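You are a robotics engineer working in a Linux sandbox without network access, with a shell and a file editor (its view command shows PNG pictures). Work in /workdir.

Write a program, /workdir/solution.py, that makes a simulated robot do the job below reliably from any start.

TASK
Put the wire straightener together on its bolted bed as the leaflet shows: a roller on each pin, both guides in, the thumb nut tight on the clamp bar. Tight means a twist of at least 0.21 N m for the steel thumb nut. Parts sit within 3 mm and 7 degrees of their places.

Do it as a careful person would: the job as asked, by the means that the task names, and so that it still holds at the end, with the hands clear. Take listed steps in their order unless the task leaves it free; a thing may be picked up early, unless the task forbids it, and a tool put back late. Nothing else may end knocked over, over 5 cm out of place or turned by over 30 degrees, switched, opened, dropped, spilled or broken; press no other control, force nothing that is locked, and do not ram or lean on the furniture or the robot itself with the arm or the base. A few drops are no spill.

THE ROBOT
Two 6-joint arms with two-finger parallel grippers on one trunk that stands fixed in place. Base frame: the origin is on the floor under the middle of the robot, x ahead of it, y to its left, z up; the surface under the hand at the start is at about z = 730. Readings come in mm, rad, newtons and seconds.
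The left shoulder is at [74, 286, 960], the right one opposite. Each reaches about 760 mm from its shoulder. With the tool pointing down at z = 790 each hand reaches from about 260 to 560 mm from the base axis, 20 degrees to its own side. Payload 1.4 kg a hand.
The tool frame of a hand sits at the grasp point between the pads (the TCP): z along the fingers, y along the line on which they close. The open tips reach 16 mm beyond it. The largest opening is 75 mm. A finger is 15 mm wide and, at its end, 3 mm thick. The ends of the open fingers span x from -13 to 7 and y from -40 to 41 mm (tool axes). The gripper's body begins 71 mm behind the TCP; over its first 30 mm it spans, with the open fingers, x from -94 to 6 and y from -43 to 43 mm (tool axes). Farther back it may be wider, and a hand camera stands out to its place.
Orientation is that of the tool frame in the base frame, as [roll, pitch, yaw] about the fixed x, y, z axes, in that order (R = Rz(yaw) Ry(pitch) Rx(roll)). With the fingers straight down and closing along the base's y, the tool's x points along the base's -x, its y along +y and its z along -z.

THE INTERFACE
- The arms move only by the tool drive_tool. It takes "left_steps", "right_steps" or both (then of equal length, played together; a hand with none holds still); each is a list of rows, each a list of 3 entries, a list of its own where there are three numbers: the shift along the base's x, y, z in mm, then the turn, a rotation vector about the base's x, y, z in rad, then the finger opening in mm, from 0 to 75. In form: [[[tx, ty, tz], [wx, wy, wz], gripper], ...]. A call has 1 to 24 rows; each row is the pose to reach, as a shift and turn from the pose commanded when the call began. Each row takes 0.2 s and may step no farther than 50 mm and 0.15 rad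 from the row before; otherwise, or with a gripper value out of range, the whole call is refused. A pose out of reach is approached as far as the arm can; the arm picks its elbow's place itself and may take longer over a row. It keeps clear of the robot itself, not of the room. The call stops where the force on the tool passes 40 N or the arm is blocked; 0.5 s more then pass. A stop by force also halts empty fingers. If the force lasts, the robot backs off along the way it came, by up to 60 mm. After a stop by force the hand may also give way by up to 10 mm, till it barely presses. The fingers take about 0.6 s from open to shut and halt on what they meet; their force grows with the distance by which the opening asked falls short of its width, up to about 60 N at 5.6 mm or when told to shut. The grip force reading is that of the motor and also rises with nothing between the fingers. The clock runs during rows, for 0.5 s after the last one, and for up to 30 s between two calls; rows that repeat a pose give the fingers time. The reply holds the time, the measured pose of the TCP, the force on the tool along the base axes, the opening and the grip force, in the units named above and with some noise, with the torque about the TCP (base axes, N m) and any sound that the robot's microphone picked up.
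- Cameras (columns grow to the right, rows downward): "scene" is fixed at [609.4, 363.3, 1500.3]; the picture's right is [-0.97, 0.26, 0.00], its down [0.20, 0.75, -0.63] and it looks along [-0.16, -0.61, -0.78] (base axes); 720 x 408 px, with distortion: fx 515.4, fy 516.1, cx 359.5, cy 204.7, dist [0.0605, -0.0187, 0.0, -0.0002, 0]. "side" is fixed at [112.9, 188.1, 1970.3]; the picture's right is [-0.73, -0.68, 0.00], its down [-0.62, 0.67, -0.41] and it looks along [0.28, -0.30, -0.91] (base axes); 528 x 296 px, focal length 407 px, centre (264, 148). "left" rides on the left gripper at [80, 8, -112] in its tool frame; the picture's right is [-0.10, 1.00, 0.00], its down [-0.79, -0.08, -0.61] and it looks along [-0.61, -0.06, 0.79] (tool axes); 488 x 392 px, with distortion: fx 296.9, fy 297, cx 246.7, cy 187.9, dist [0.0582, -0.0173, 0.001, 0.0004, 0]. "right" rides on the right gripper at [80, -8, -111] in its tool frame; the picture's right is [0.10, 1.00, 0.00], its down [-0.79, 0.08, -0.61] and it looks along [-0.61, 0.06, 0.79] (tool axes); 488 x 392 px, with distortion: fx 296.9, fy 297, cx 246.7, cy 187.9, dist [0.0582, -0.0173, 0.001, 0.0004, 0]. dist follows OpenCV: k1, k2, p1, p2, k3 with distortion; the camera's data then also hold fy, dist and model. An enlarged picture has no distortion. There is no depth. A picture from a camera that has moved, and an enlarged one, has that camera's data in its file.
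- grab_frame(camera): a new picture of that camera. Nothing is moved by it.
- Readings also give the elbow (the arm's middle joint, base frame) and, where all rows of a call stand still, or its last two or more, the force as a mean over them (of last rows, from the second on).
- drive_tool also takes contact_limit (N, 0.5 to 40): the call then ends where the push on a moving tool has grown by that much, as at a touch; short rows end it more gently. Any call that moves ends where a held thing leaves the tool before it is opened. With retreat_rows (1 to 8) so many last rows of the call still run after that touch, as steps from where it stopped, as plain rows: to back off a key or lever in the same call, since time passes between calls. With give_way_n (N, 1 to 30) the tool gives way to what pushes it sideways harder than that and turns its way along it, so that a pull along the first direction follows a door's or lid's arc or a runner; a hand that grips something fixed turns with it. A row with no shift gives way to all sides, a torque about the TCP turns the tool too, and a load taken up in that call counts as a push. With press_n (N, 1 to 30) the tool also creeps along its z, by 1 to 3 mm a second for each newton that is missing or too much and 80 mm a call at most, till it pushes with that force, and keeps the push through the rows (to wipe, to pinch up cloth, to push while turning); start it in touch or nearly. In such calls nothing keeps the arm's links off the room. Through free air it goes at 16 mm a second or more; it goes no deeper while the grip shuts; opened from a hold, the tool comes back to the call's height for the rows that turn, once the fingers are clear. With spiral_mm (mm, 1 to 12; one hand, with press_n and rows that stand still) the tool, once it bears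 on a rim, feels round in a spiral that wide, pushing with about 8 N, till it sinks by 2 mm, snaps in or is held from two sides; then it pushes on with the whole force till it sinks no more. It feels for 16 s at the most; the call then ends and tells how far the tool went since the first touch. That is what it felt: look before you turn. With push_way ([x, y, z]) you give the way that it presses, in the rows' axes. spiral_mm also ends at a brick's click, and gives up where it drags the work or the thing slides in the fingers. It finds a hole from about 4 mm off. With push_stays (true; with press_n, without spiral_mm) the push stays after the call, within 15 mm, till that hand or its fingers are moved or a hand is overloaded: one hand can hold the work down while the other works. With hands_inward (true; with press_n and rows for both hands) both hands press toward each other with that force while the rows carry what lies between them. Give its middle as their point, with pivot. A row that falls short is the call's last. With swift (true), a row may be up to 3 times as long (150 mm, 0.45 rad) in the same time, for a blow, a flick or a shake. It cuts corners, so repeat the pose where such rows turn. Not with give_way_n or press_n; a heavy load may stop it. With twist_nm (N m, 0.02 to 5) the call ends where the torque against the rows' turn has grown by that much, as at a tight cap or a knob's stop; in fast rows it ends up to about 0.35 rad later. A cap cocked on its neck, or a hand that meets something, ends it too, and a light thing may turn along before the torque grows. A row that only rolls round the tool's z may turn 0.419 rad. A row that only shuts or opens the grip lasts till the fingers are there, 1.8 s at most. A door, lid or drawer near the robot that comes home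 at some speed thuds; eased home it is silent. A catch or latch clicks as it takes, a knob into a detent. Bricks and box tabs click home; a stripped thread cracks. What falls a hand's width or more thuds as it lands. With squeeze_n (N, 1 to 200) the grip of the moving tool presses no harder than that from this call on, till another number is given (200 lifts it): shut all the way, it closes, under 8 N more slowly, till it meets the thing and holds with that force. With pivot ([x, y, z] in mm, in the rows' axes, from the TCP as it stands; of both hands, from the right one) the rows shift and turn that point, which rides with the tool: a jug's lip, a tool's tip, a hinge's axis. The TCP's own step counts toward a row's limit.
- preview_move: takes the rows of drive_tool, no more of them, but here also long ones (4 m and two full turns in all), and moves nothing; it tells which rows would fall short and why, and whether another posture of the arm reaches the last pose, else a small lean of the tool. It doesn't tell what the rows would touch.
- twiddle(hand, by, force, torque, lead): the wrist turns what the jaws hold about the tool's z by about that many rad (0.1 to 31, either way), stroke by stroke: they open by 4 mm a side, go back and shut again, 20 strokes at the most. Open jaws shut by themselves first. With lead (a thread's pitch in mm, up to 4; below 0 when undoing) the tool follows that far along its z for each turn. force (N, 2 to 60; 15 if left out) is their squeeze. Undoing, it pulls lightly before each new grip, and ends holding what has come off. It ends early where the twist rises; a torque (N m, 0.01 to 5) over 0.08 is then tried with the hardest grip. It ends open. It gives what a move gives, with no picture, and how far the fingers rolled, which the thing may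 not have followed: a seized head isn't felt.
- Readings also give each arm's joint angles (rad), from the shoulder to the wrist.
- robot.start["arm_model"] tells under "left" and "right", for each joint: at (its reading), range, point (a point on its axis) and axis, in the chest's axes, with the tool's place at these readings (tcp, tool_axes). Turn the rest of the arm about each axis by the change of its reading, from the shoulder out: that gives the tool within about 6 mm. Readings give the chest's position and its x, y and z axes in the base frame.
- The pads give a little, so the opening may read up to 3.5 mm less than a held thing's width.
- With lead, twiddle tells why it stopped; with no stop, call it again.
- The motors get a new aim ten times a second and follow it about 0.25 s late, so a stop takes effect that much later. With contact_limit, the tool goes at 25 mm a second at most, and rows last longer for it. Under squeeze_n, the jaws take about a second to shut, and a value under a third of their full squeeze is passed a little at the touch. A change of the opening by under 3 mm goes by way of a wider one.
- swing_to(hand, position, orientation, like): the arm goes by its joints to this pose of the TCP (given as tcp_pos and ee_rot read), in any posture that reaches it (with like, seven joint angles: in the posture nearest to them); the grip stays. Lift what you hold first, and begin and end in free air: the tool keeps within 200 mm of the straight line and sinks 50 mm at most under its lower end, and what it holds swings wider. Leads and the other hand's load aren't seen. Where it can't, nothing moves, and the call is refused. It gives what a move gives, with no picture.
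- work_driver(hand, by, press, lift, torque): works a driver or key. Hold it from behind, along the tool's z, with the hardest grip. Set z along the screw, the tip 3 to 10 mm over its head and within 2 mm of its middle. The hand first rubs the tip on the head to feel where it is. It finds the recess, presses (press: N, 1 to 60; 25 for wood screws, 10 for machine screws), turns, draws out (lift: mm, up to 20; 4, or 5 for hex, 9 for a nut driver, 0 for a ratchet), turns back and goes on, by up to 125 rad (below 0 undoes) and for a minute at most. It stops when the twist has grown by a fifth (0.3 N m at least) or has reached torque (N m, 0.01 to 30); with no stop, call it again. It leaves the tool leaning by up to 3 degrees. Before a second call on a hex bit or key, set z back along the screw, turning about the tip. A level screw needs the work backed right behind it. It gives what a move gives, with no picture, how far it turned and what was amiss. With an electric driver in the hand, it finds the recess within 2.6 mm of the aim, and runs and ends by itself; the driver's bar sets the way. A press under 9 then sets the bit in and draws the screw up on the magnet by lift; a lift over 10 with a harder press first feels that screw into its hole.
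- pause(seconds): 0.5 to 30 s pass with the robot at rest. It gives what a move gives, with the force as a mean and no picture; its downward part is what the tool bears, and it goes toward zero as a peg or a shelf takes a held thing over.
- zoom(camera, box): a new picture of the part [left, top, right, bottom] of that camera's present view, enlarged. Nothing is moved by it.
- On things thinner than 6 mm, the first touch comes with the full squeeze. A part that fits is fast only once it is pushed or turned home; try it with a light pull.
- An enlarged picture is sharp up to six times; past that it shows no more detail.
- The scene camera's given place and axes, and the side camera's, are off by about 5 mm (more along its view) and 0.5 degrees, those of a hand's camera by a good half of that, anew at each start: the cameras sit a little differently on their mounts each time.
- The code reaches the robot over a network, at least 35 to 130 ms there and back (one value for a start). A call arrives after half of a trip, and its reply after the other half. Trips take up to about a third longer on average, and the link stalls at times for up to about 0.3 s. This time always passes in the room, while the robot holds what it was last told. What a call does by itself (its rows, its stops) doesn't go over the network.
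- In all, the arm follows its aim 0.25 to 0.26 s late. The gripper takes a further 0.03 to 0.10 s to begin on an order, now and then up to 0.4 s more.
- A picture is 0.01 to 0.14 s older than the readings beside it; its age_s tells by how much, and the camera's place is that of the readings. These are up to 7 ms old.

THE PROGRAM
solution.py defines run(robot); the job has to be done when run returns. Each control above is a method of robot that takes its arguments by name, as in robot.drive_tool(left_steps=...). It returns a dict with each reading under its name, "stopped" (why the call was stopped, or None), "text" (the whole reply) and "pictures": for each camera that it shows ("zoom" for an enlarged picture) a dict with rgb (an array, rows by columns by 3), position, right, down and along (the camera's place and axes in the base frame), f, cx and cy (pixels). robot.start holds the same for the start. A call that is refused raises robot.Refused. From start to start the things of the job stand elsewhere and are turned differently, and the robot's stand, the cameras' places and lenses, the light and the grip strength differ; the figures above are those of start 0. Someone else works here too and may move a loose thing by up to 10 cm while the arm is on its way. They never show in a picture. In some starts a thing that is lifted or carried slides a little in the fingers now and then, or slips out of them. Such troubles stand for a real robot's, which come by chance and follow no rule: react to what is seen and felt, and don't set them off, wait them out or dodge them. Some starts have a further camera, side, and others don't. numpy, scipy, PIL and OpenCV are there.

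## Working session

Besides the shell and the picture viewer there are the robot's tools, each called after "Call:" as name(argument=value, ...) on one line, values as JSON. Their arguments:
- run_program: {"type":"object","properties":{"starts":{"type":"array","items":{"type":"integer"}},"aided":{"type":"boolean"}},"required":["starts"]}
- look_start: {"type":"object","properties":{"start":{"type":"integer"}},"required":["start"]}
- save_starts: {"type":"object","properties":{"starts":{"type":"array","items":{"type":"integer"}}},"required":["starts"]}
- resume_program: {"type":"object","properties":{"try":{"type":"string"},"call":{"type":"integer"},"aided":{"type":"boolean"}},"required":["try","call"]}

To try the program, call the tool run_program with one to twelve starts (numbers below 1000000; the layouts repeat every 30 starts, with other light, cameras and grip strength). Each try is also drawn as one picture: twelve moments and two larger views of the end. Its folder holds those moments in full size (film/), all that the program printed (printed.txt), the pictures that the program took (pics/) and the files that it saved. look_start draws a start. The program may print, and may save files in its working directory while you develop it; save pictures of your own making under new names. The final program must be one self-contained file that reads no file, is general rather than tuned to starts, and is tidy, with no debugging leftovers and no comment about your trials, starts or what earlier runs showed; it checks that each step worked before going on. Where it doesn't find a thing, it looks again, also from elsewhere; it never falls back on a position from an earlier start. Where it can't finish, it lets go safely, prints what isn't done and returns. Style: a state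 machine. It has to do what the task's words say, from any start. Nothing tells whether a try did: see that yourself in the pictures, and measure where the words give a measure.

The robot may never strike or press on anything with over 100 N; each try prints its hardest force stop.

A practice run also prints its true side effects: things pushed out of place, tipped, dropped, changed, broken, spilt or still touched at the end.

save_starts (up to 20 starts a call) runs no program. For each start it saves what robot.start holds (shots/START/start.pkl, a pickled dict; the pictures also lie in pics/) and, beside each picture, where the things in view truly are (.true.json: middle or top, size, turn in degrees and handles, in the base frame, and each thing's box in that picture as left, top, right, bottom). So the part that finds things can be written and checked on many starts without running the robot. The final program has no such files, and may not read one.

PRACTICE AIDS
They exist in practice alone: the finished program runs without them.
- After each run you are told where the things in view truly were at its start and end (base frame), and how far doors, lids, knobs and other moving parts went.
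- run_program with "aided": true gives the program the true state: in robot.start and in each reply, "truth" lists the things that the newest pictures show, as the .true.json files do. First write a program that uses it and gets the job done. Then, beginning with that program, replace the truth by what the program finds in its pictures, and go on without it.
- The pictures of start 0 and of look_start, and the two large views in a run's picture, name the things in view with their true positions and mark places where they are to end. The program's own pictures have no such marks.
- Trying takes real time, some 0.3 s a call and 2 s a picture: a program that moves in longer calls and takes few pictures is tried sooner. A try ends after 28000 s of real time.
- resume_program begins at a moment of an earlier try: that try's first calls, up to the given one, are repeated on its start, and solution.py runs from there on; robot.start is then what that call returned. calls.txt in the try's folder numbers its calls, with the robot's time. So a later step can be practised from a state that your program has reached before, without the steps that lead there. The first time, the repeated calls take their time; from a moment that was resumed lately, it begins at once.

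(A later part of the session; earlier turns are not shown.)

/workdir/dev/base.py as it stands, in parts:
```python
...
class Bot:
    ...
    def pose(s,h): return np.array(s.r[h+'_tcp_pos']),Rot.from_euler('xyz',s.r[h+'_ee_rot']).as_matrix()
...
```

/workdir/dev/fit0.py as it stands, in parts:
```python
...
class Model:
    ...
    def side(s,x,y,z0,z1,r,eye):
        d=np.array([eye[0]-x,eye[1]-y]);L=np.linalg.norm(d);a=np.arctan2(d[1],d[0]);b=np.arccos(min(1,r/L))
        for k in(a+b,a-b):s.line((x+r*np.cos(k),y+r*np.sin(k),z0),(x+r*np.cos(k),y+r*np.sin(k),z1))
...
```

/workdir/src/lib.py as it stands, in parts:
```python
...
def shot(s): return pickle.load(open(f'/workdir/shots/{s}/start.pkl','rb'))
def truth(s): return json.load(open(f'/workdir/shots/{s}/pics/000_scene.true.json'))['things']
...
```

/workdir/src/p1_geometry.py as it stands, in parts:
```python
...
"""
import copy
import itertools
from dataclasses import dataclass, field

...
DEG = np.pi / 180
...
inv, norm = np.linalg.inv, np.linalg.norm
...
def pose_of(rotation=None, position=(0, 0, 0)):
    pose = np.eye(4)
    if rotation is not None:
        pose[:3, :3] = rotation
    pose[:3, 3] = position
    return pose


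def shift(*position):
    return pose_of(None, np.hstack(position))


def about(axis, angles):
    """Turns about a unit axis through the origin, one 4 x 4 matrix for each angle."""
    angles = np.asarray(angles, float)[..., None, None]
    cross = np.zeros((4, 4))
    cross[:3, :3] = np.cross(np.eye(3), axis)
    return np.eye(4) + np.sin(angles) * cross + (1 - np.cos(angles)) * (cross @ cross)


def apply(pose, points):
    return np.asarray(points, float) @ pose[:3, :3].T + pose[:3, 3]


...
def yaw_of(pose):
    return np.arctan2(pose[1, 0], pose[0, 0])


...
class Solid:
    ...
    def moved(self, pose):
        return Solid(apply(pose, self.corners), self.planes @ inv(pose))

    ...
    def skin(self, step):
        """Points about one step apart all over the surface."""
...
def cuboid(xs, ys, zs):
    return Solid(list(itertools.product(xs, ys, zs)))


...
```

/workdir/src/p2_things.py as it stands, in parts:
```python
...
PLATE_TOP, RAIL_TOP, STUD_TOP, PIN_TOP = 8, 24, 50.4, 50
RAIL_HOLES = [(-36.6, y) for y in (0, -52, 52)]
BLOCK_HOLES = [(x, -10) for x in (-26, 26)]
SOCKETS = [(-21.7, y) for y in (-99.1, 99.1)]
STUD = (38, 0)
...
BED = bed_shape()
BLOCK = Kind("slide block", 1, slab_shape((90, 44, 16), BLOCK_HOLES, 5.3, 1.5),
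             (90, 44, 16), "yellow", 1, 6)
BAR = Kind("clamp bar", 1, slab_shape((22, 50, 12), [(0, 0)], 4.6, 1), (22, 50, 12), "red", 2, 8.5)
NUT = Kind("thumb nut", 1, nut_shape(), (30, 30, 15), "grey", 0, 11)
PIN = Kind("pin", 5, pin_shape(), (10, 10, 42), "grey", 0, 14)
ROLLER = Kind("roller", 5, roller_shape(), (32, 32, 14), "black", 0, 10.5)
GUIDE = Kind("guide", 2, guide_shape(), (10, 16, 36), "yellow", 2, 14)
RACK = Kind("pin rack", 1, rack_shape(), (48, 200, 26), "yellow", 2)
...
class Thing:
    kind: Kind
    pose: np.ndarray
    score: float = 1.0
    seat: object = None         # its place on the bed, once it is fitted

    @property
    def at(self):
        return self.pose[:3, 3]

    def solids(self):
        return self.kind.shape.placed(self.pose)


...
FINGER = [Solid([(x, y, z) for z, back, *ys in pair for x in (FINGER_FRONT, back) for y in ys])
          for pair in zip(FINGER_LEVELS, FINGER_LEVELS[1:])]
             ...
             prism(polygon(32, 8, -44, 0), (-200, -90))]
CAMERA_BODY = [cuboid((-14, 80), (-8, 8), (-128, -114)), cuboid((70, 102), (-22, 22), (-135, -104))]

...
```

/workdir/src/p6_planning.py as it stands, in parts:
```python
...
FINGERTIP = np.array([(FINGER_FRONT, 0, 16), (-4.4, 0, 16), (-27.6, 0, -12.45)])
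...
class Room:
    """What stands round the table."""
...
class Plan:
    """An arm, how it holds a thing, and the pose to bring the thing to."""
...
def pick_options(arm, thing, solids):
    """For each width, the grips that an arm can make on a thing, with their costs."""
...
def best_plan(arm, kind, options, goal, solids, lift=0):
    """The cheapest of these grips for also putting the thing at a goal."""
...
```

```bash
cd /workdir; cat src/p5_arm.py src/p6_planning.py lib.py
```

```text
# ---------------------------------------------------------------------------- the arms

FLIP = np.diag([-1.0, 1, -1, 1])        # the tool pointing down, its camera toward -x
SHOULDERS = {"left": (60, 300, 960), "right": (60, -300, 960)}
UPPER_ARM, FOREARM, WRIST, FLANGE = 264, (245, 60), 74, (44, 166.3)
LINKS = [(shift(0, 0, 0), Z), (shift(20, 0, 0), Y),
         (shift(0, 0, UPPER_ARM) @ about(Y, -np.pi / 2), Y),
         (shift(FOREARM[0], 0, FOREARM[1]) @ about(Y, -np.pi / 2), Y),
         (shift(0, 0, -WRIST), X), (shift(0, 0, 0), -Z)]
JOINT_RANGES = np.array([(-2.5, 2.5), (-1.53, 2.05), (0.3, 3.0), (-1.53, 1.53), (-1.53, 1.53),
                         (-2.05, 2.05)])
LONGEST_SPAN = 507                      # from the shoulder to the wrist
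YAW_PLAY = 0.13 * DEG                   # the first joint's backlash, which no reading shows


def joint_frames(joints):
    """The frames of the six joints and of the tool, seen from the shoulder."""
    frames = [np.eye(4)]
    for (link, axis), angle in zip(LINKS, np.moveaxis(joints, -1, 0)):
        frames.append(frames[-1] @ link @ about(axis, angle))
    return frames[1:] + [frames[-1] @ shift(-FLANGE[0], 0, -FLANGE[1]) @ FLIP]


def forward(joints):
    return joint_frames(joints)[-1]


def backward(tools):
    """Joint angles for tool poses seen from the shoulder, and the span that each takes."""
    wrist = (tools @ (-FLANGE[0], 0, -FLANGE[1], 1))[..., :3]
    yaw = np.arctan2(wrist[..., 1], wrist[..., 0])
    way = (about(Z, -yaw) @ tools)[..., :3, 2]
    pitch, side = np.arctan2(way[..., 0], -way[..., 2]), np.arcsin(np.clip(way[..., 1], -1, 1))
    rest = about(X, -side) @ about(Y, pitch) @ about(Z, -yaw) @ tools @ FLIP
    out = np.hypot(wrist[..., 0], wrist[..., 1]) - 20 - WRIST * np.sin(pitch)
    up = wrist[..., 2] + WRIST * np.cos(pitch)
    span, forearm = np.hypot(out, up), np.hypot(*FOREARM)
    bend = np.arccos(np.clip((span ** 2 - UPPER_ARM ** 2 - forearm ** 2) / (2 * UPPER_ARM * forearm),
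                             -1, 1))
    rise = np.arctan2(up, out) + np.arctan2(forearm * np.sin(bend), UPPER_ARM + forearm * np.cos(bend))
    elbow = bend + np.arctan2(FOREARM[1], FOREARM[0])
    roll = -np.arctan2(rest[..., 1, 0], rest[..., 0, 0])
    return np.stack([yaw, np.pi / 2 - rise, elbow, np.pi / 2 + rise - elbow - pitch, side, roll],
                    -1), span


def eased(count):
    """Shares of a way for so many rows, starting and ending softly."""
    return (1 - np.cos(np.arange(1, count + 1) / count * np.pi)) / 2


def rows_needed(twist, pace, turn=0.13):
    return max(1, int(np.ceil(1.57 * max(norm(twist[:3]) / pace, norm(twist[3:]) / turn))))


class Arm:
    """One arm: where its hand truly is, and how to get it to a pose in spite of soft joints."""

    def __init__(self, robot, side, base):
        self.robot, self.side = robot, side
        self.shoulder = base @ shift(SHOULDERS[side])
        self.errors = np.zeros(18)      # joint zeros, the shoulder's place, the hand's place
        self.local = np.eye(4)          # what the last picture of the bed left unexplained
        self.sightings = []
        self.command = self.reading_in(robot.start)
        self.joints = backward(self.command)[0]
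        self.slack = 0.0                # where the first joint stands in its backlash
        self.lag = np.c_[np.zeros(6), np.array([0.15, 0.5, 0.5, 0.7, 0.5, 0.7]) * DEG]
        self.lag_doubt = np.tile(np.diag([0.5 * DEG, 0.2 * DEG]) ** 2, (6, 1, 1))
        self.opening = 75.0
        self.reply = robot.start
        self.lens = View(robot.start["pictures"][side])
        self.read_mount = inv(shift(SHOULDERS[side]) @ self.command) @ self.lens.read_pose
        self.mount = self.read_mount
        self.calibrated = False

    # ---- where the hand is

    def reading_in(self, reply):
        rotation = Rotation.from_euler("xyz", reply[self.side + "_ee_rot"]).as_matrix()
        return pose_of(rotation, np.subtract(reply[self.side + "_tcp_pos"], SHOULDERS[self.side]))

    def note(self, reading):
        joints = backward(reading)[0]
        self.slack = np.clip(self.slack + joints[0] - self.joints[0], -YAW_PLAY, YAW_PLAY)
        self.joints = joints

    @property
    def links(self):
        return self.joints - np.eye(6)[0] * self.slack

    @property
    def gap(self):
        """The measured opening of the fingers."""
        return self.reply[self.side + "_opening"]

    def model(self, links, errors):
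        return (self.shoulder @ motion(errors[6:12]) @ forward(links + errors[:6])
                @ motion(errors[12:]))

    def tool_at(self, links):
        return self.local @ self.model(links, self.errors)

    @property
    def tool(self):
        return self.tool_at(self.links)

    def links_for(self, tools):
        origin = self.local @ self.shoulder @ motion(self.errors[6:12])
        joints, span = backward(inv(origin) @ tools @ inv(motion(self.errors[12:])))
        return joints - self.errors[:6], span

    def within_reach(self, tool):
        """The pose, drawn in toward the shoulder as far as it is out of reach."""
        for _ in range(3):
            inward = (self.shoulder[:3, 3] - tool[:3, 3]) * (1, 1, 0)
            tool = shift(inward / norm(inward) * max(0, self.links_for(tool)[1] - LONGEST_SPAN)) @ tool
        return tool

    def learn_place(self, tool, trust):
        """Takes in that the hand is truly at this pose, and fits the arm's errors anew."""
        near = [s for s in self.sightings if norm(s[0] - self.links) < 6 * DEG]
        self.sightings = [s for s in self.sightings if not any(s is n for n in near[1:])]
        self.sightings.append((self.links, tool, trust))
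        links, tools, trusts = (np.array(column) for column in zip(*self.sightings))
        doubt = np.r_[np.full(6, 3.5 * DEG), spread(8, 2, 0.1, 0.6), spread(1, 1, 0.4, 0.4)]

        def misses(errors):
            now = self.model(links, errors)
            turns = Rotation.from_matrix(now[:, :3, :3] @ tools[:, :3, :3].transpose(0, 2, 1))
            off = np.c_[now[:, :3, 3] - tools[:, :3, 3], turns.as_rotvec()] / spread(1, 1, 0.3, 0.3)
            return np.r_[(off * trusts[:, None]).ravel(), errors / doubt]

        self.errors = least_squares(misses, self.errors, x_scale=doubt, loss="soft_l1",
                                    f_scale=2, max_nfev=8).x
        self.local = tool @ inv(self.model(self.links, self.errors))

    # ---- its camera

    def picture(self, points=None, most=3):
        """A picture from the hand's camera; an enlarged one if points to be shown are given."""
        if points is None:
            view = View(self.robot.grab_frame(camera=self.side)["pictures"][self.side])
        else:
            self.lens.pose = self.tool @ self.mount
            box = self.lens.box_round(points, most)
            view = View(self.robot.zoom(camera=self.side, box=box)["pictures"]["zoom"])
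        self.note(inv(shift(SHOULDERS[self.side])) @ view.read_pose @ inv(self.read_mount))
        view.pose = self.tool @ self.mount
        return view

    def find_fingers(self, view):
        """Measures how the camera sits on the hand, by the outline of the open fingers."""
        view = view.seen_from(view.pose @ inv(self.read_mount))
        outline = finger_outline(self.gap)
        _, _, slide = best_slides(view, view.edge_maps(1.5), outline, [np.eye(4)], 22, 1)[0]
        start = shift(view.pose[:3, :2] @ slide / view.scale(np.zeros(3)))
        found = fit(view, outline, np.eye(4), spread(4, 4, 0.3, 0.3), (3, 2, 2, 1.4, 1), start)
        if found.support > 0.6:
            self.mount = inv(found.pose) @ self.read_mount
        return found.support > 0.6

    # ---- moving

    def send(self, aims, **options):
        """Drives through poses as the motors read them. Tells whether it ran to the end."""
        rows = []
        for aim in aims:
            last = rows[-1] if rows else self.command
            step = between(last, aim)
            count = int(max(norm(step[:3]) / 48, norm(step[3:]) / 0.145)) + 1
            rows += [motion(step * (i + 1) / count, last[:3, 3]) @ last for i in range(count)]
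        for first in range(0, len(rows), 24):
            twists = [between(self.command, row) for row in rows[first:first + 24]]
            steps = [[twist[:3].tolist(), twist[3:].tolist(), self.opening] for twist in twists]
            self.reply = self.robot.drive_tool(**{self.side + "_steps": steps}, **options)
            self.note(self.reading_in(self.reply))
            if self.reply["stopped"]:
                self.command = self.reading_in(self.reply)
                return False
            self.command = rows[first:first + 24][-1]
        return True

    def follow(self, tools, rest=2, free=True):
        """Takes the hand through poses, one to a row. Each joint is aimed as far ahead as its
        friction holds it back; in free air that lag is learnt from where the joint stops."""
        links = np.vstack([self.links, self.links_for(np.array(tools))[0]])
        rows = np.arange(1, len(links))
        heading = links[np.minimum(rows + 1, rows[-1])] - links[np.maximum(rows - 3, 0)]
        heading = np.clip(heading / (0.07 * DEG), -1, 1)
        aims = links[1:] + self.lag[:, 0] + heading * self.lag[:, 1]
        aims[:, 0] += heading[:, 0] * YAW_PLAY + (1 - abs(heading[:, 0])) * self.slack
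        aims = np.clip(aims, *JOINT_RANGES.T)
        done = self.send(forward(np.vstack([aims] + [aims[-1:]] * rest)))
        if done and free:
            self.learn_lag(aims[-1] - self.joints, heading[-1], abs(links[-1] - links[0]).max())
        return done

    def learn_lag(self, lags, heading, travel):
        """One Kalman step for each joint's sag and friction band."""
        self.lag_doubt += np.diag([0.05 * DEG + min(0.03 * travel, 0.6 * DEG), 0.015 * DEG]) ** 2
        for joint in np.flatnonzero(abs(heading) > 0.9):
            way, doubt = np.array([1, heading[joint]]), self.lag_doubt[joint]
            gain = doubt @ way / (way @ doubt @ way + (0.12 * DEG + 0.004 * travel) ** 2)
            self.lag[joint] += gain * np.clip(lags[joint] - way @ self.lag[joint], -0.02, 0.02)
            self.lag_doubt[joint] = doubt - np.outer(gain, way @ doubt)
        self.lag[:, 1] = np.clip(self.lag[:, 1], 0.03 * DEG, 2 * DEG)

    def glide(self, goal, pace=12, rest=2, free=True):
        """Goes straight to a pose, by at most pace mm a row."""
        start = self.tool
        twist = between(start, goal)
        tools = [motion(twist * share, start[:3, 3]) @ start
                 for share in eased(rows_needed(twist, pace))]
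        return self.follow([self.within_reach(tool) for tool in tools], rest, free)

    def sparing_yaw(self, goal, point):
        """The goal, leant about a point so that the first joint need not turn back by a hair."""
        change = self.links_for(goal)[0][0] - self.links[0]
        if change * self.slack > 0.03 * DEG * YAW_PLAY or abs(change) > 0.35 * DEG:
            return goal
        wrist = apply(goal, (-FLANGE[0], 0, -FLANGE[1]))
        outward = (wrist - self.shoulder[:3, 3]) * (1, 1, 0)
        return motion(np.r_[0, 0, 0, outward * change / (wrist - point)[2]], point) @ goal

    def settle(self, goal, point, tolerance=0.4, pace=12):
        """Goes to a pose and corrects until a point that rides with the hand is in its place."""
        for _ in range(4):
            aim = self.sparing_yaw(goal, point)
            if not self.glide(aim, pace):
                return False
            miss = twist_of(self.tool @ inv(aim), point)
            if norm(miss[:3] * (1, 1, 0.5)) < tolerance and norm(miss[3:]) < 0.7 * DEG:
                break
        return True

    def set_fingers(self, opening, **options):
        self.opening = float(np.clip(opening, 0, 75))
        return self.send([self.command] * 2, **options)


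# ---------------------------------------------------------------------------- planning

CARRY_HEIGHT = 68                       # nothing on the table or the bed stands taller
PINCH = np.array([2, 0, 10.5])          # where the pads take a thing, in the tool frame
FINGERTIP = np.array([(FINGER_FRONT, 0, 16), (-4.4, 0, 16), (-27.6, 0, -12.45)])
FINGER_SKIN = np.vstack([solid.skin(step) for solid, step in zip(FINGER, (5, 9, 14, 22))])
BODY_SKIN = np.vstack([solid.skin(22) for solid in HAND_BODY]
                      + [solid.skin(11) for solid in CAMERA_BODY])
FINGER_GAP = 4                          # room between an open finger and the thing
TILTS = np.arange(-40, 56, 5) * DEG


def hand_points(opening):
    finger = FINGER_SKIN + (0, opening / 2, 0)
    return np.vstack([finger, finger * (1, -1, 1), BODY_SKIN])


def facing(azimuth, tilt):
    """The hand with its fingers leaning by tilt toward an azimuth, closing level."""
    return about(Z, azimuth) @ about(Y, -np.asarray(tilt)) @ FLIP


@dataclass
class Room:
    """What stands round the table."""
    near_edge: float
    right_edge: float
    base: np.ndarray

    def __post_init__(self):
        self.wall_y = self.right_edge - 8
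        wall = cuboid((-900, 900), (self.wall_y - 300, self.wall_y), (-100, 900))
        beam = cuboid((-80, 165), (-440, 440), (800, 870)).moved(self.base)
        self.solids = [wall, beam]

    def on_table(self, points, rim=0):
        return (points[..., 0] > self.near_edge + rim) & (points[..., 1] > self.right_edge + rim)


def crowding(tools, opening, solids):
    """A cost for how near the hand comes to solids at each pose; infinite where it meets one."""
    points = hand_points(opening)
    margins = 0.3 + 0.045 * np.maximum(0, norm(points[:, ::2] - PINCH[::2], axis=1) - 12)
    placed = np.einsum("nij,pj->npi", tools[:, :3, :3], points) + tools[:, None, :3, 3]
    over_table = (placed[..., 2] - margins).min(1, where=points[:, 2] < -20, initial=99)
    cost = np.where((over_table < 0) | (placed[..., 2].min(1) < 0), np.inf, np.exp(-over_table / 3))
    for solid in solids:
        low, high = solid.corners.min(0) - 16, solid.corners.max(0) + 16
        if not len(tools) or (tools[:, :3, 3].min(0) - high).max() > 220 \
                or (low - tools[:, :3, 3].max(0)).max() > 220:
            continue
        poses, close = np.nonzero(placed[..., 2] < high[2])
        near = placed[poses, close]
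        inside = ((near > low) & (near < high)).all(1)
        clear = np.full(len(tools), 99.0)
        np.minimum.at(clear, poses[inside], solid.distance(near[inside]) - margins[close[inside]])
        cost += np.where(clear < 0, np.inf, 1.5 * np.exp(-np.maximum(clear, 0) / 3))
    return cost


def strain(arm, tools):
    """A cost for how awkward each pose is for an arm; infinite where it is out of reach."""
    links, span = arm.links_for(tools)
    room = np.minimum(links - JOINT_RANGES[:, 0], JOINT_RANGES[:, 1] - links).min(-1)
    tilt = np.arctan2(-tools[..., 2, 0], -tools[..., 2, 2])
    cost = (np.maximum(0, span - 480) / 22) ** 2 + np.exp(-np.maximum(room, 0) / (5 * DEG)) * 2 \
        + ((tilt - 12 * DEG) / (28 * DEG)) ** 2 + 0.3 * links[..., 5] ** 2 + links[..., 4] ** 2
    return np.where((span > LONGEST_SPAN) | (room < 2.5 * DEG) | (tools[..., 2, 2] > -0.45),
                    np.inf, cost)


def effort(arm, tools, opening, solids, lift=0):
    """The cost of working at each pose, from which the hand has to rise by lift."""
    cost = np.maximum(strain(arm, tools), strain(arm, shift(0, 0, lift) @ tools))
    able = np.isfinite(cost)
    if able.any():
        _, first, same = np.unique(tools[able].round(3) + 0.0, axis=0, return_index=True,
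                                   return_inverse=True)
        cost[able] += crowding(tools[able][first], opening, solids)[same.ravel()]
    return cost


def upright(pose):
    return pose[2, 2] > 0.9


def grips(thing):
    """The ways to take a thing as it lies: for each width, the tool poses."""
    kind, pose = thing.kind, thing.pose
    if kind.turns == 0 and upright(pose):
        ways = [(kind.size[0], np.arange(0, 360, 10) * DEG)]
    else:
        ways = [(width, np.arctan2(axis[1], axis[0]) + np.array([-1, 1]) * np.pi / 2)
                for width, axis in zip(kind.size, pose[:3, :3].T) if width < 60 and abs(axis[2]) < 0.3]
    ends = [0] if upright(pose) or kind.height < 30 else [-9, 9]
    top = max(solid.corners[:, 2].max() for solid in thing.solids())
    for (width, azimuths), end in itertools.product(ways, ends):
        tools = facing(azimuths[:, None], TILTS).reshape(-1, 4, 4)
        tools[:, :2, 3] = apply(pose, (0, 0, end))[:2] - tools[:, :2, :3] @ PINCH
        tools[:, 2, 3] = max(top - kind.bite, 2) - (tools[:, 2, :3] @ FINGERTIP.T).min(1)
        yield width, tools


def equivalents(kind, pose):
    """All poses in which a thing looks and works the same as in this one."""
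    turns = pose @ about(Z, np.arange(0, 360, 360 / (kind.turns or 36)) * DEG)
    return turns if kind.turns else np.vstack([turns, turns @ about(X, np.pi)])


@dataclass
class Plan:
    """An arm, how it holds a thing, and the pose to bring the thing to."""
    cost: float = np.inf
    arm: object = None
    width: float = 0
    grip: np.ndarray = None     # the tool's pose in the thing's frame
    goal: np.ndarray = None


def pick_options(arm, thing, solids):
    """For each width, the grips that an arm can make on a thing, with their costs."""
    for width, tools in grips(thing):
        cost = effort(arm, tools, width + 2 * FINGER_GAP, solids, 18 if thing.kind is PIN else 0)
        able = np.isfinite(cost)
        if able.any():
            yield width, inv(thing.pose) @ tools[able], cost[able]


def best_plan(arm, kind, options, goal, solids, lift=0):
    """The cheapest of these grips for also putting the thing at a goal."""
    best, goals = Plan(), equivalents(kind, goal)
    for width, holds, cost in options:
        tools = (goals[:, None] @ holds).reshape(-1, 4, 4)
        total = cost + effort(arm, tools, width + 2 * FINGER_GAP, solids, lift).reshape(len(goals), -1)
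        turn, hold = np.unravel_index(total.argmin(), total.shape)
        if total.min() < best.cost:
            best = Plan(total.min(), arm, width, holds[hold], goals[turn])
    return best


@dataclass(eq=False)
class Seat:
    """A part's place on the bed."""
    kind: Kind
    pose: np.ndarray
    rim: float                  # the height at which the part's underside first meets it
    depth: float                # how far the hand takes the part in before it lets go
    hole: tuple = None          # which hole of the slide block it stands over

    def at_depth(self, depth):
        return shift(0, 0, self.rim + self.kind.height / 2 - depth - self.pose[2, 3]) @ self.pose


def leaflet_seats():
    """The places of all parts, in the leaflet's order; far ones come before near ones."""
    block = shift(3, 0, 16) @ about(Z, -90 * DEG)
    axles = [(apply(block, (*hole, 0))[:2], hole) for hole in BLOCK_HOLES]
    axles += [(place, None) for place in RAIL_HOLES]
    return [Seat(BLOCK, block, RAIL_TOP, 9),
            Seat(BAR, shift(STUD, 30) @ about(Z, 90 * DEG), STUD_TOP, 25.5),
            Seat(NUT, shift(STUD, 43.5), STUD_TOP, 2),
            *[Seat(PIN, shift(place, 29), RAIL_TOP, 14, hole) for place, hole in axles],
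            *[Seat(ROLLER, shift(place, 31), PIN_TOP, 12, hole) for place, hole in axles],
            *[Seat(GUIDE, shift(place, 26) @ about(Z, 90 * DEG), 24.2, 14) for place in SOCKETS]]cat: lib.py: No such file or directory
```

```bash
cd /workdir; cat src/lib.py; cat /tmp/t8.py; echo -----; cat /tmp/t4.py; echo ----; cat solution.py | tail -40; ls runs dev; cat shots/0/pics/*scene*.true.json | head -c 3000
```

```text
"""dev only: load all source parts into one namespace"""
import glob,pickle,json,time,sys,os
for _f in sorted(glob.glob('/workdir/src/p[0-9]*.py')): exec(compile(open(_f).read(),_f,'exec'))
np.set_printoptions(precision=2,suppress=True,linewidth=170)
def mosaic(ims,cols,out='/tmp/a.png',W=None):
    if W: ims=[cv2.resize(i,(W,int(i.shape[0]*W/i.shape[1])),interpolation=cv2.INTER_AREA if W<i.shape[1] else cv2.INTER_CUBIC) for i in ims]
    h=max(i.shape[0] for i in ims);w=max(i.shape[1] for i in ims)
    rows=(len(ims)+cols-1)//cols;M=np.zeros((rows*h,cols*w,3),'u1')
    for k,i in enumerate(ims): M[k//cols*h:k//cols*h+i.shape[0],k%cols*w:k%cols*w+i.shape[1]]=i
    cv2.imwrite(out,M)
def draw(view,items,k=1,flip=False,gamma=1,text=None):
    im=(255*(view.rgb[:,:,::-1]/255.)**gamma).astype('u1');im=cv2.resize(im,None,fx=k,fy=k,interpolation=cv2.INTER_CUBIC).copy()
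    for j,(shape,pose) in enumerate(items):
        for p in view.outline(shape,pose)[1]:cv2.circle(im,tuple((((p+.5)*k-.5)*16).astype(int)),10,[(0,0,255),(255,255,0),(0,255,255),(255,0,255)][j%4],-1,cv2.LINE_AA,4)
    if flip:im=im[::-1,::-1].copy()
    if text is not None:cv2.putText(im,str(text),(4,16),0,.5,(0,0,0),3);cv2.putText(im,str(text),(4,16),0,.5,(0,255,255),1)
    return im
def shot(s): return pickle.load(open(f'/workdir/shots/{s}/start.pkl','rb'))
def truth(s): return json.load(open(f'/workdir/shots/{s}/pics/000_scene.true.json'))['things']
SHOTS=list(range(20))+list(range(30,50))
def readpose(r,h): return pose_of(Rotation.from_euler('xyz',r[h+'_ee_rot']).as_matrix(),r[h+'_tcp_pos'])
import sys;sys.path.insert(0,'/workdir/src')
from lib import *
B=pickle.load(open('/workdir/dev/beds.pkl','rb'))
NM={'slide block':BLOCK,'grooved roller':ROLLER,'wire guide':GUIDE,'clamp bar':BAR,'steel thumb nut':NUT,'pin rack':RACK,'axle pin':PIN}
class R:pass
def world(s):
    M=(B[s]+B[s+30])/2;base=inv(shift(M[:2,3],730)@about(Z,yaw_of(M)));r=R();r.start=shot(s)
    arms=[Arm(r,h,base) for h in SHOULDERS];room=Room(-317,-429,base)
    th=[Thing(NM[t['name']],base@shift(t['centre'])@about(Z,t['yaw']*DEG)) for t in truth(s) if t['name'] in NM]
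    return arms,room,th
if __name__=='__main__':
  q=np.random.uniform(.4,1,(5,6));print(abs(backward(forward(q))[0]-q).max(),len(hand_points(10)))
  for s in map(int,sys.argv[1].split(',')):
    arms,room,th=world(s);out=[];t0=time.time()
    for seat in leaflet_seats():
        best=Plan();pickable=False
        C=[t for t in th if t.kind is seat.kind and not t.seat]
        for t in C:
            sol=BED.solids+room.solids+[x for o in th if o is not t for x in o.solids()]
            for a in arms:
                op=list(pick_options(a,t,sol));t.ok=getattr(t,'ok',0)*(a is not arms[0]) or bool(op)
                p=best_plan(a,t.kind,op,seat.at_depth(seat.depth),sol,seat.depth+4)
                if p.cost<best.cost:best=p;bt=t
        tilt=lambda T:round(np.arctan2(-T[2,0],-T[2,2])/DEG)
        if best.arm:out.append(f'{seat.kind.name.split()[-1][:3]}:{best.arm.side[0]}{tilt(best.goal@best.grip)}/{best.cost:.0f}')
        else:bt=C[0];out.append(f'[{seat.kind.name.split()[-1][:3].upper()} {"stage" if bt.ok else "NOPICK"} {bt.at[0]:.0f},{bt.at[1]:.0f}]')
        bt.seat=seat;bt.pose=seat.pose
    print(s,f'{time.time()-t0:.0f}s',*out)
-----
import sys;sys.path.insert(0,'/workdir/src')
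from lib import *
NM={'slide block':BLOCK,'grooved roller':ROLLER,'wire guide':GUIDE,'clamp bar':BAR,'steel thumb nut':NUT,'pin rack':RACK}
ims=[]
for s in map(int,sys.argv[1].split(',')):
    t0=time.time();P=pickle.load(open(f'/workdir/runs/010_start{s}/tiles.pkl','rb'));V=[View(p) for p in P]
    f=find_bed(V[0]);f=fit(V[1],BED,f.pose,spread(10,8,.5,3));M=f.pose
    for v in V:v.pose=inv(M)@v.read_pose;v.table=table_colour(v)
    found=detect(V[0],[RACK,BLOCK,REEL])
    for v in V[2:]:found+=detect(v,[BAR,NUT,ROLLER,GUIDE])
    K=sift(found,.2)
    T=[(NM[t['name']],np.array(t['centre']),t['yaw']) for t in truth(s) if t['name'] in NM]
    B=shift(M[:2,3],730)@about(Z,yaw_of(M));out=[];good=[]
    for k,c,yaw in T:
        c=apply(inv(B),c);m=[t for t in K if t.kind is k and norm(t.at[:2]-c[:2])<25]
        if not m:
            alt=[t.score for t in found if t.kind is k and norm(t.at[:2]-c[:2])<25];out.append(f'MISS {k.name} {c[:2].round()} {np.round(alt,2)}');continue
        good.append((m[0],c,wrap(yaw*DEG-yaw_of(B)-yaw_of(m[0].pose),2*np.pi/k.turns)/DEG if k.turns else 0))
    d=np.array([t.at[:2]-c[:2] for t,c,_ in good]);d-=d.mean(0)
    low={k.name[-5:]:round(min([t.score for t,_,_ in good if t.kind is k]+[9]),2) for k in NM.values()}
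    false={k.name[-5:]:round(max([t.score for t in found if t.kind is k and not any(kk is k and norm(t.at[:2]-apply(inv(B),c)[:2])<25 for kk,c,_ in T)]+[0]),2) for k in NM.values()}
    print(s,f'{time.time()-t0:.0f}s err {norm(d,axis=1).max():.1f} yaw {max(abs(g[2]) for g in good):.0f}',' '.join(f'{k}:{low[k]}/{false[k]}' for k in low),out,[(t.kind.name,t.at[:2].round().tolist(),round(float(t.score),2)) for t in K if not any(t is g[0] for g in good) and not (t.kind is REEL and abs(t.at[1]-315)<9)])
----
    for yaw in np.arange(0, 180, 4) * DEG:
        beyond = (abs(apply(about(Z, -yaw), cells)[..., :2]) - (65, 115)).max(-1)
        match = cv2.filter2D(green, -1, (beyond < 0) - 1.5 * ((beyond > 8) & (beyond < 22)))
        if match.max() > best[0]:
            best = match.max(), points[np.unravel_index(match.argmax(), match.shape)], yaw
    _, centre, yaw = best
    poses = [shift(centre[:2], TABLE_HEIGHT) @ about(Z, yaw + (half + nudge) * DEG)
             for half in (0, 180) for nudge in (-4, -2, 0, 2, 4)]
    fits = [fit(view, BED, slid(view, pose, slide), spread(10, 6, 0.5, 3), (2, 1.4, 1, 0.7))
            for _, pose, slide in best_slides(view, view.edge_maps(1), BED, poses, 12, 4)]
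    return max(fits, key=lambda found: found.support)


def slid(view, pose, slide):
    """The pose, moved over the table so that its picture slides by so many pixels."""
    centre = pose[:3, 3]
    return shift(view.ground(view.project(centre) + slide, centre[2]) - centre) @ pose


def tile_boxes(view, points):
    """Overlapping boxes for enlarged pictures that together show these points in detail."""
    pixels = view.project(points)
    pixels = pixels[view.inside(pixels)]
    size = view.size / np.clip(1.3 / view.scale(np.zeros(3)), 2, 4)
    low, high = pixels.min(0), np.maximum(pixels.max(0) - size, pixels.min(0))
    overlap = 60 * view.scale(np.zeros(3))
    counts = np.ceil((high - low) / (size - overlap)).astype(int) + 1
    corners = itertools.product(*[np.linspace(*ends) for ends in zip(low, high, counts)])
    corners = [np.minimum(corner, view.size - size) for corner in corners]
    return [[int(value) for value in (*corner, *(corner + size))] for corner in corners
            if (abs(pixels - corner - size / 2) < size / 2 - overlap / 3).all(1).any()]


def run(robot):
    import pickle
    v=View(robot.start['pictures']['scene']);f=find_bed(v);v.pose=inv(f.pose)@v.read_pose
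    out=[robot.start['pictures']['scene']]
    for box in [v.box_round(BED.solids[0].corners*1.2)]+tile_boxes(v,grid((-310,230),(-450,330),20).reshape(-1,3)):
        out.append(robot.zoom(camera='scene',box=box)['pictures']['zoom'])
    pickle.dump(out,open('tiles.pkl','wb'))
dev:
base.py
beds.pkl
cal.pkl
e1.py
e2.py
e3.py
e4.py
e5.py
fit0.py
kin0.py
m1.py
m2.py
m3.py
m4.py
m5.py
m6.py
m7.py
m8.py
m9.py
show.py

runs:
002_start0
003_start0
005_start0
006_start0
007_start0
008_start14
008_start19
008_start5
008_start9
009_start0
009_start30
010_start1
010_start10
010_start12
010_start14
010_start15
010_start16
010_start17
010_start19
010_start2
010_start4
010_start5
010_start9
{"time_s": 0.0, "things": [{"name": "slide block", "centre": [392.0, -102.0, 738.0], "size": [90.0, 44.0, 16.0], "yaw": -67.0, "tilt": 0, "foot_top_z": [730.0, 746.0], "box": [387, 231, 440, 283]}, {"name": "axle pin", "centre": [362.0, -192.0, 763.0], "size": [10.0, 10.0, 42.0], "yaw": -91.0, "tilt": 0, "foot_top_z": [742.0, 784.0], "box": [411, 197, 418, 210]}, {"name": "grooved roller", "centre": [326.0, 96.0, 737.0], "size": [32.0, 32.0, 14.0], "yaw": -173.0, "tilt": 0, "foot_top_z": [730.0, 744.0], "box": [483, 341, 506, 365]}, {"name": "axle pin", "centre": [400.0, -193.0, 763.0], "size": [10.0, 10.0, 42.0], "yaw": -91.0, "tilt": 0, "foot_top_z": [742.0, 784.0], "box": [391, 200, 398, 214]}, {"name": "grooved roller", "centre": [299.0, -147.0, 737.0], "size": [32.0, 32.0, 14.0], "yaw": 178.0, "tilt": 0, "foot_top_z": [730.0, 744.0], "box": [444, 217, 463, 235]}, {"name": "axle pin", "centre": [438.0, -193.0, 763.0], "size": [10.0, 10.0, 42.0], "yaw": -91.0, "tilt": 0, "foot_top_z": [742.0, 784.0], "box": [371, 204, 377, 218]}, {"name": "grooved roller", "centre": [429.0, -295.0, 737.0], "size":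 [32.0, 32.0, 14.0], "yaw": 151.0, "tilt": 0, "foot_top_z": [730.0, 744.0], "box": [356, 174, 372, 190]}, {"name": "axle pin", "centre": [476.0, -194.0, 763.0], "size": [10.0, 10.0, 42.0], "yaw": -91.0, "tilt": 0, "foot_top_z": [742.0, 784.0], "box": [351, 208, 356, 221]}, {"name": "grooved roller", "centre": [316.0, -381.0, 737.0], "size": [32.0, 32.0, 14.0], "yaw": -77.0, "tilt": 0, "foot_top_z": [730.0, 744.0], "box": [398, 134, 414, 150]}, {"name": "axle pin", "centre": [514.0, -195.0, 763.0], "size": [10.0, 10.0, 42.0], "yaw": -91.0, "tilt": 0, "foot_top_z": [742.0, 784.0], "box": [330, 212, 336, 225]}, {"name": "grooved roller", "centre": [450.0, -358.0, 737.0], "size": [32.0, 32.0, 14.0], "yaw": -98.0, "tilt": 0, "foot_top_z": [730.0, 744.0], "box": [339, 154, 355, 169]}, {"name": "wire guide", "centre": [249.0, -284.0, 748.0], "size": [10.0, 16.0, 36.0], "yaw": 70.0, "tilt": 0, "foot_top_z": [730.0, 766.0], "box": [447, 157, 458, 173]}, {"name": "wire guide", "centre": [595.0, 54.0, 748.0], "size": [10.0, 16.0, 36.0], "yaw": -50.0, "tilt": 0, "foot_top_z": [730.0, 766.0], "box": [310, 356, 323, 377]}, {"name": "clamp bar", "centre": [593.0, -180.0, 736.0], "size": [22.0, 50.0, 12.0], "yaw": -46.0, "tilt": 0, "foot_top_z": [730.0, 742.0], "box": [279, 231, 305, 259]}, {"name": "steel thumb nut", "centre": [603.0, -267.0, 737.0], "size": [30.0, 30.0, 15.0], "yaw": 159.0, "tilt": 0, "foot_top_z": [730.0, 745.0], "box": [271, 201, 287, 216]}, {"name": "pin rack", "centre": [438.0, -193.0, 743.0], "size": [48.0, 200.0, 26.0], "yaw": -91.0, "tilt": 0, "foot_top_z": [730.0, 756.0], "box": [318, 198, 429, 245]}]}
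```

View /workdir/start0/pics/000_scene.png

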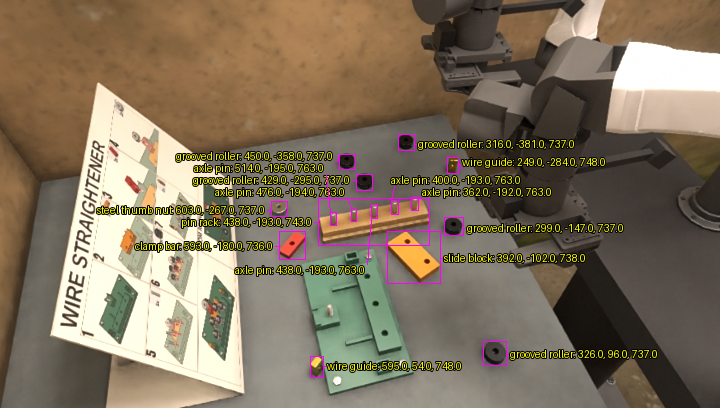

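```bash
cd /workdir; ls runs/009_start0 runs/009_start0/pics | head -30; head -12 runs/009_start0/calls.txt | cut -c1-200; cat > /tmp/t9.py <<'E'
import sys;sys.path.insert(0,'/workdir/src')
from lib import *
B=pickle.load(open('/workdir/dev/beds.pkl','rb'))
for s in range(20):
    r=shot(s);M=B[s];base=inv(shift(M[:2,3],730)@about(Z,yaw_of(M)))
    c=np.array(r['pictures']['scene']['position'])
    print(s,'bed',M[:2,3].round(),round(yaw_of(M)/DEG),'cam base',c.round(),'cam bed',apply(base,c).round(),'side' in r['pictures'],'L',np.round(r['left_tcp_pos']),'R',np.round(r['right_tcp_pos']))
E
python3 /tmp/t9.py
```

```text
runs/009_start0:
calls.txt
film
film.png
log.pkl
pics
printed.txt
solution.py

runs/009_start0/pics:
000_left.json
000_left.png
000_right.json
000_right.png
000_scene.json
000_scene.png
000_side.json
000_side.png
006_right.json
006_right.png
008_right.json
008_right.png
011_right.json
011_right.png
013_right.json
013_right.png
015_right.json
015_right.png
017_right.json
017_right.png
1 3.0 s drive_tool
2 5.4 s drive_tool
3 6.4 s swing_to
4 7.8 s drive_tool
5 7.9 s grab_frame
6 9.3 s drive_tool
7 9.4 s grab_frame
8 10.8 s drive_tool
9 10.9 s grab_frame
10 12.4 s drive_tool
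11 12.5 s grab_frame
12 13.9 s drive_tool
0 bed [519. -18.] 0 cam base [ 609.  363. 1500.] cam bed [ 89. 382. 770.] True L [272.  39. 967.] R [ 280. -182. 1017.]
1 bed [473. -22.] 1 cam base [ 819.  630. 1798.] cam bed [ 352.  648. 1068.] True L [ 261.   83. 1003.] R [ 296. -157. 1030.]
2 bed [520. -27.] 0 cam base [ 624.  475. 1510.] cam bed [103. 502. 780.] True L [272.  38. 966.] R [ 342. -319.  966.]
3 bed [520. -15.] 0 cam base [ 755.  545. 1361.] cam bed [236. 559. 631.] True L [323.  91. 966.] R [ 362. -273.  966.]
4 bed [527. -65.] 0 cam base [ 305.  561. 1378.] cam bed [-220.  626.  648.] True L [272. -17. 967.] R [ 342. -399.  966.]
5 bed [561. -19.] 0 cam base [ 964.  -79. 1601.] cam bed [403. -63. 871.] True L [324.  87. 966.] R [ 340. -201.  966.]
6 bed [583. -23.] 0 cam base [ 557.  581. 1497.] cam bed [-22. 604. 767.] True L [270.  52. 993.] R [ 324. -227.  966.]
7 bed [572. -30.] 1 cam base [ 839.  417. 1459.] cam bed [271. 444. 729.] True L [268.  52. 966.] R [ 340. -292.  967.]
8 bed [519. -64.] 0 cam base [ 735.  526. 1388.] cam bed [218. 590. 658.] True L [267.  58. 966.] R [ 314. -240.  996.]
9 bed [422. 251.] 45 cam base [ 310.  692. 1515.] cam bed [232. 392. 785.] True L [ 291.  168. 1007.] R [ 265.  -69. 1006.]
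10 bed [461. -16.] 0 cam base [ 872.  377. 1387.] cam bed [409. 394. 657.] True L [274.  20. 991.] R [ 301. -257.  966.]
11 bed [480. -31.] 0 cam base [ 654.  490. 1482.] cam bed [176. 519. 752.] True L [274.  26. 966.] R [ 285. -274.  966.]
12 bed [532. -17.] 0 cam base [ 916.  874. 1508.] cam bed [389. 889. 778.] True L [322.  96. 966.] R [ 347. -189.  966.]
13 bed [563. -19.] 0 cam base [ 883.  380. 1438.] cam bed [321. 398. 708.] True L [315. 111. 967.] R [ 335. -211.  966.]
14 bed [579. -19.] 0 cam base [ 150.  439. 1672.] cam bed [-429.  459.  942.] True L [295. 401. 987.] R [ 321. -231.  966.]
15 bed [557. -18.] -1 cam base [ 549.  401. 1620.] cam bed [-14. 419. 890.] True L [262.  77. 998.] R [ 338. -206.  966.]
16 bed [564. -82.] -1 cam base [ 669.  462. 1431.] cam bed [100. 545. 701.] True L [324.  84. 967.] R [ 319. -234.  966.]
17 bed [525. -87.] 0 cam base [ 822.  287. 1491.] cam bed [300. 372. 761.] True L [274.  24. 966.] R [ 306. -250. 1023.]
18 bed [570. -33.] 0 cam base [ 621.  486. 1460.] cam bed [ 50. 519. 730.] True L [267.  57. 967.] R [ 360. -229.  966.]
19 bed [482. -30.] 0 cam base [ 816.  338. 1535.] cam bed [337. 366. 805.] True L [270.  56. 966.] R [ 314. -240.  966.]
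```

```bash
cd /workdir/src; python3 - <<'E'
import re
p=open('p1_geometry.py').read()
p=p.replace("import copy\nimport itertools","import copy\nimport enum\nimport itertools")
open('p1_geometry.py','w').write(p)
p=open('p2_things.py').read()
p=p.replace('''CAMERA_BODY = [cuboid((-14, 80), (-8, 8), (-128, -114)), cuboid((70, 102), (-22, 22), (-135, -104))]''',
'''CAMERA_BODY = [cuboid((-14, 86), (-13, 13), (-128, -114)),
               cuboid((-12, 12), (-20, 20), (-22, 2)).moved(shift(80, 0, -112) @ about(Y, -0.66))]''')
p=p.replace('''    seat: object = None         # its place on the bed, once it is fitted
''','')
p=p.replace('''(90, 44, 16), "yellow", 1, 6)''','''(90, 44, 16), "yellow", 1, 5.5)''')
open('p2_things.py','w').write(p)
p=open('p6_planning.py').read()
p=p.replace('''FINGER_SKIN = np.vstack([solid.skin(step) for solid, step in zip(FINGER, (5, 9, 14, 22))])''',
'''FINGER_SKIN = np.minimum(np.vstack([solid.skin(step) for solid, step in zip(FINGER, (5, 9, 14, 22))]),
                         (99, 99, FINGERTIP[0, 2]))''')
p=p.replace('''        beam = cuboid((-80, 165), (-440, 440), (800, 870)).moved(self.base)
        self.solids = [wall, beam]
''','''        self.stand = cuboid((-300, 165), (-600, 600), (0, 870)).moved(self.base)
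        self.solids = [wall, self.stand]
''')
i=p.index('@dataclass(eq=False)\nclass Seat')
p=p[:i]+'''@dataclass(eq=False)
class Seat:
    """A part's place on the bed."""
    kind: Kind
    pose: np.ndarray
    rim: float                  # the height at which the part's underside first meets it
    depth: float                # how far the hand takes the part in before it lets go
    host: object = None         # the seat of the part that this one goes into or onto
    thing: Thing = None         # the part that sits here

    def at_depth(self, depth):
        """The pose of a part that has gone in so far, wherever the host truly sits."""
        mouth = np.r_[self.pose[:2, 3], self.rim]
        if self.host:
            mouth[:2] = apply(self.host.thing.pose @ inv(self.host.pose), mouth)[:2]
        return pose_of(self.pose[:3, :3], mouth + (self.kind.height / 2 - depth) * Z)


def leaflet_seats():
    """The places of all parts, in the leaflet's order; far ones come before near ones."""
    block = Seat(BLOCK, shift(3, 0, 16) @ about(Z, -90 * DEG), RAIL_TOP, 8)
    pins = [Seat(PIN, block.pose @ shift(hole, 13), RAIL_TOP, 14, block) for hole in BLOCK_HOLES]
    pins += [Seat(PIN, shift(hole, 29), RAIL_TOP, 14) for hole in RAIL_HOLES]
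    return [block,
            Seat(BAR, shift(STUD, 30) @ about(Z, 90 * DEG), STUD_TOP, 24),
            Seat(NUT, shift(STUD, 43.5), STUD_TOP, 2),
            *pins,
            *[Seat(ROLLER, shift(pin.pose[:2, 3], 31), PIN_TOP, 12, pin) for pin in pins],
            *[Seat(GUIDE, shift(place, 26) @ about(Z, 90 * DEG), 24.2, 14) for place in SOCKETS]]
'''
open('p6_planning.py','w').write(p)
E
cat > /tmp/t8.py <<'E'
import sys;sys.path.insert(0,'/workdir/src')
from lib import *
B=pickle.load(open('/workdir/dev/beds.pkl','rb'))
NM={'slide block':BLOCK,'grooved roller':ROLLER,'wire guide':GUIDE,'clamp bar':BAR,'steel thumb nut':NUT,'pin rack':RACK,'axle pin':PIN}
class R:pass
def world(s):
    M=(B[s]+B[s+30])/2;base=inv(shift(M[:2,3],730)@about(Z,yaw_of(M)));r=R();r.start=shot(s)
    arms=[Arm(r,h,base) for h in SHOULDERS];room=Room(-317,-429,base)
    th=[Thing(NM[t['name']],base@shift(t['centre'])@about(Z,t['yaw']*DEG)) for t in truth(s) if t['name'] in NM]
    return arms,room,th
if __name__=='__main__':
  for s in map(int,sys.argv[1].split(',')):
    arms,room,th=world(s);out=[];t0=time.time();used=[]
    for seat in leaflet_seats():
        best=Plan();pickable=False
        C=[t for t in th if t.kind is seat.kind and t not in used]
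        for t in C:
            sol=BED.solids+room.solids+[x for o in th if o is not t for x in o.solids()]
            for a in arms:
                op=list(pick_options(a,t,sol));t.ok=getattr(t,'ok',0)*(a is not arms[0]) or bool(op)
                p=best_plan(a,t.kind,op,seat.at_depth(seat.depth),sol,seat.depth+4)
                if p.cost<best.cost:best=p;bt=t
        tilt=lambda T:round(np.arctan2(-T[2,0],-T[2,2])/DEG)
        if best.arm:out.append(f'{seat.kind.name.split()[-1][:3]}:{best.arm.side[0]}{tilt(best.goal@best.grip)}/{best.cost:.0f}')
        else:bt=C[0];out.append(f'[{seat.kind.name.split()[-1][:3].upper()} {"stage" if bt.ok else "NOPICK"} {bt.at[0]:.0f},{bt.at[1]:.0f}]')
        seat.thing=bt;used.append(bt);bt.pose=seat.pose
    print(s,*[o for i,o in enumerate(out) if i<4 or i>12 or '[' in o])
E
cd /tmp; (python3 t8.py 0,1,2,3,4,5,6,7,8,9 > o1.txt 2>&1 &  python3 t8.py 10,11,12,13,14,15,16,17,18,19 > o2.txt 2>&1; wait); cat o1.txt o2.txt
```

```text
0 blo:l45/6 bar:r30/2 nut:r25/1 pin:r25/1 gui:r10/1 gui:l30/2
1 blo:l45/6 bar:r30/2 nut:r20/0 pin:r15/0 gui:r10/0 gui:l10/0
2 blo:l45/6 bar:r40/5 nut:r25/1 pin:r20/0 gui:r10/0 gui:l35/3
3 blo:l45/7 bar:l35/2 nut:r25/1 pin:r20/0 gui:r10/1 gui:r35/2
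4 blo:l45/7 bar:r25/1 nut:r25/0 pin:r20/0 gui:r10/1 gui:l15/0
5 blo:l50/9 [BAR NOPICK 191,-237] nut:r35/2 pin:r30/1 gui:r10/2 gui:l30/3
6 [BLO stage 69,266] bar:r40/4 nut:r35/2 pin:r30/1 gui:r20/0 [GUI NOPICK 121,42]
7 [BLO stage 85,175] bar:r40/3 nut:r35/2 pin:r30/1 gui:r20/1 gui:r45/3
8 [BLO stage -16,226] bar:r20/3 nut:r25/0 pin:r20/0 gui:r10/0 gui:l15/0
9 [BLO stage -240,-21] bar:l50/7 nut:l10/0 pin:l10/0 gui:l10/1 gui:l35/3
10 [BLO stage 16,176] bar:r-20/7 nut:r20/0 pin:r15/0 gui:r10/0 gui:r45/5
11 blo:l45/6 bar:r40/5 nut:r20/0 pin:r15/0 gui:r10/0 gui:r25/2
12 blo:l45/8 [BAR stage -151,-385] nut:r30/1 pin:r25/1 gui:r10/1 gui:l20/1
13 [BLO stage -59,198] bar:r40/3 nut:r35/2 pin:r30/1 gui:r15/1 [GUI stage 103,-161]
14 [BLO stage -92,199] bar:r40/3 nut:r35/2 pin:r30/1 gui:r55/8 [GUI NOPICK -26,-414]
15 [BLO stage 7,226] bar:l45/4 nut:r35/1 pin:r30/1 gui:r25/1 gui:l20/1
16 [BLO stage -40,191] bar:r35/3 nut:r30/1 pin:r25/1 gui:r15/0 [GUI NOPICK 119,104]
17 blo:l45/6 bar:r25/1 nut:r20/0 pin:r15/0 gui:r10/0 gui:l20/1
18 [BLO stage -130,112] [BAR stage -109,-395] nut:r35/2 pin:r30/1 gui:r15/1 gui:l35/2
19 [BLO stage -184,161] bar:r20/1 nut:r-20/5 pin:r15/0 gui:r10/0 gui:l10/1
```

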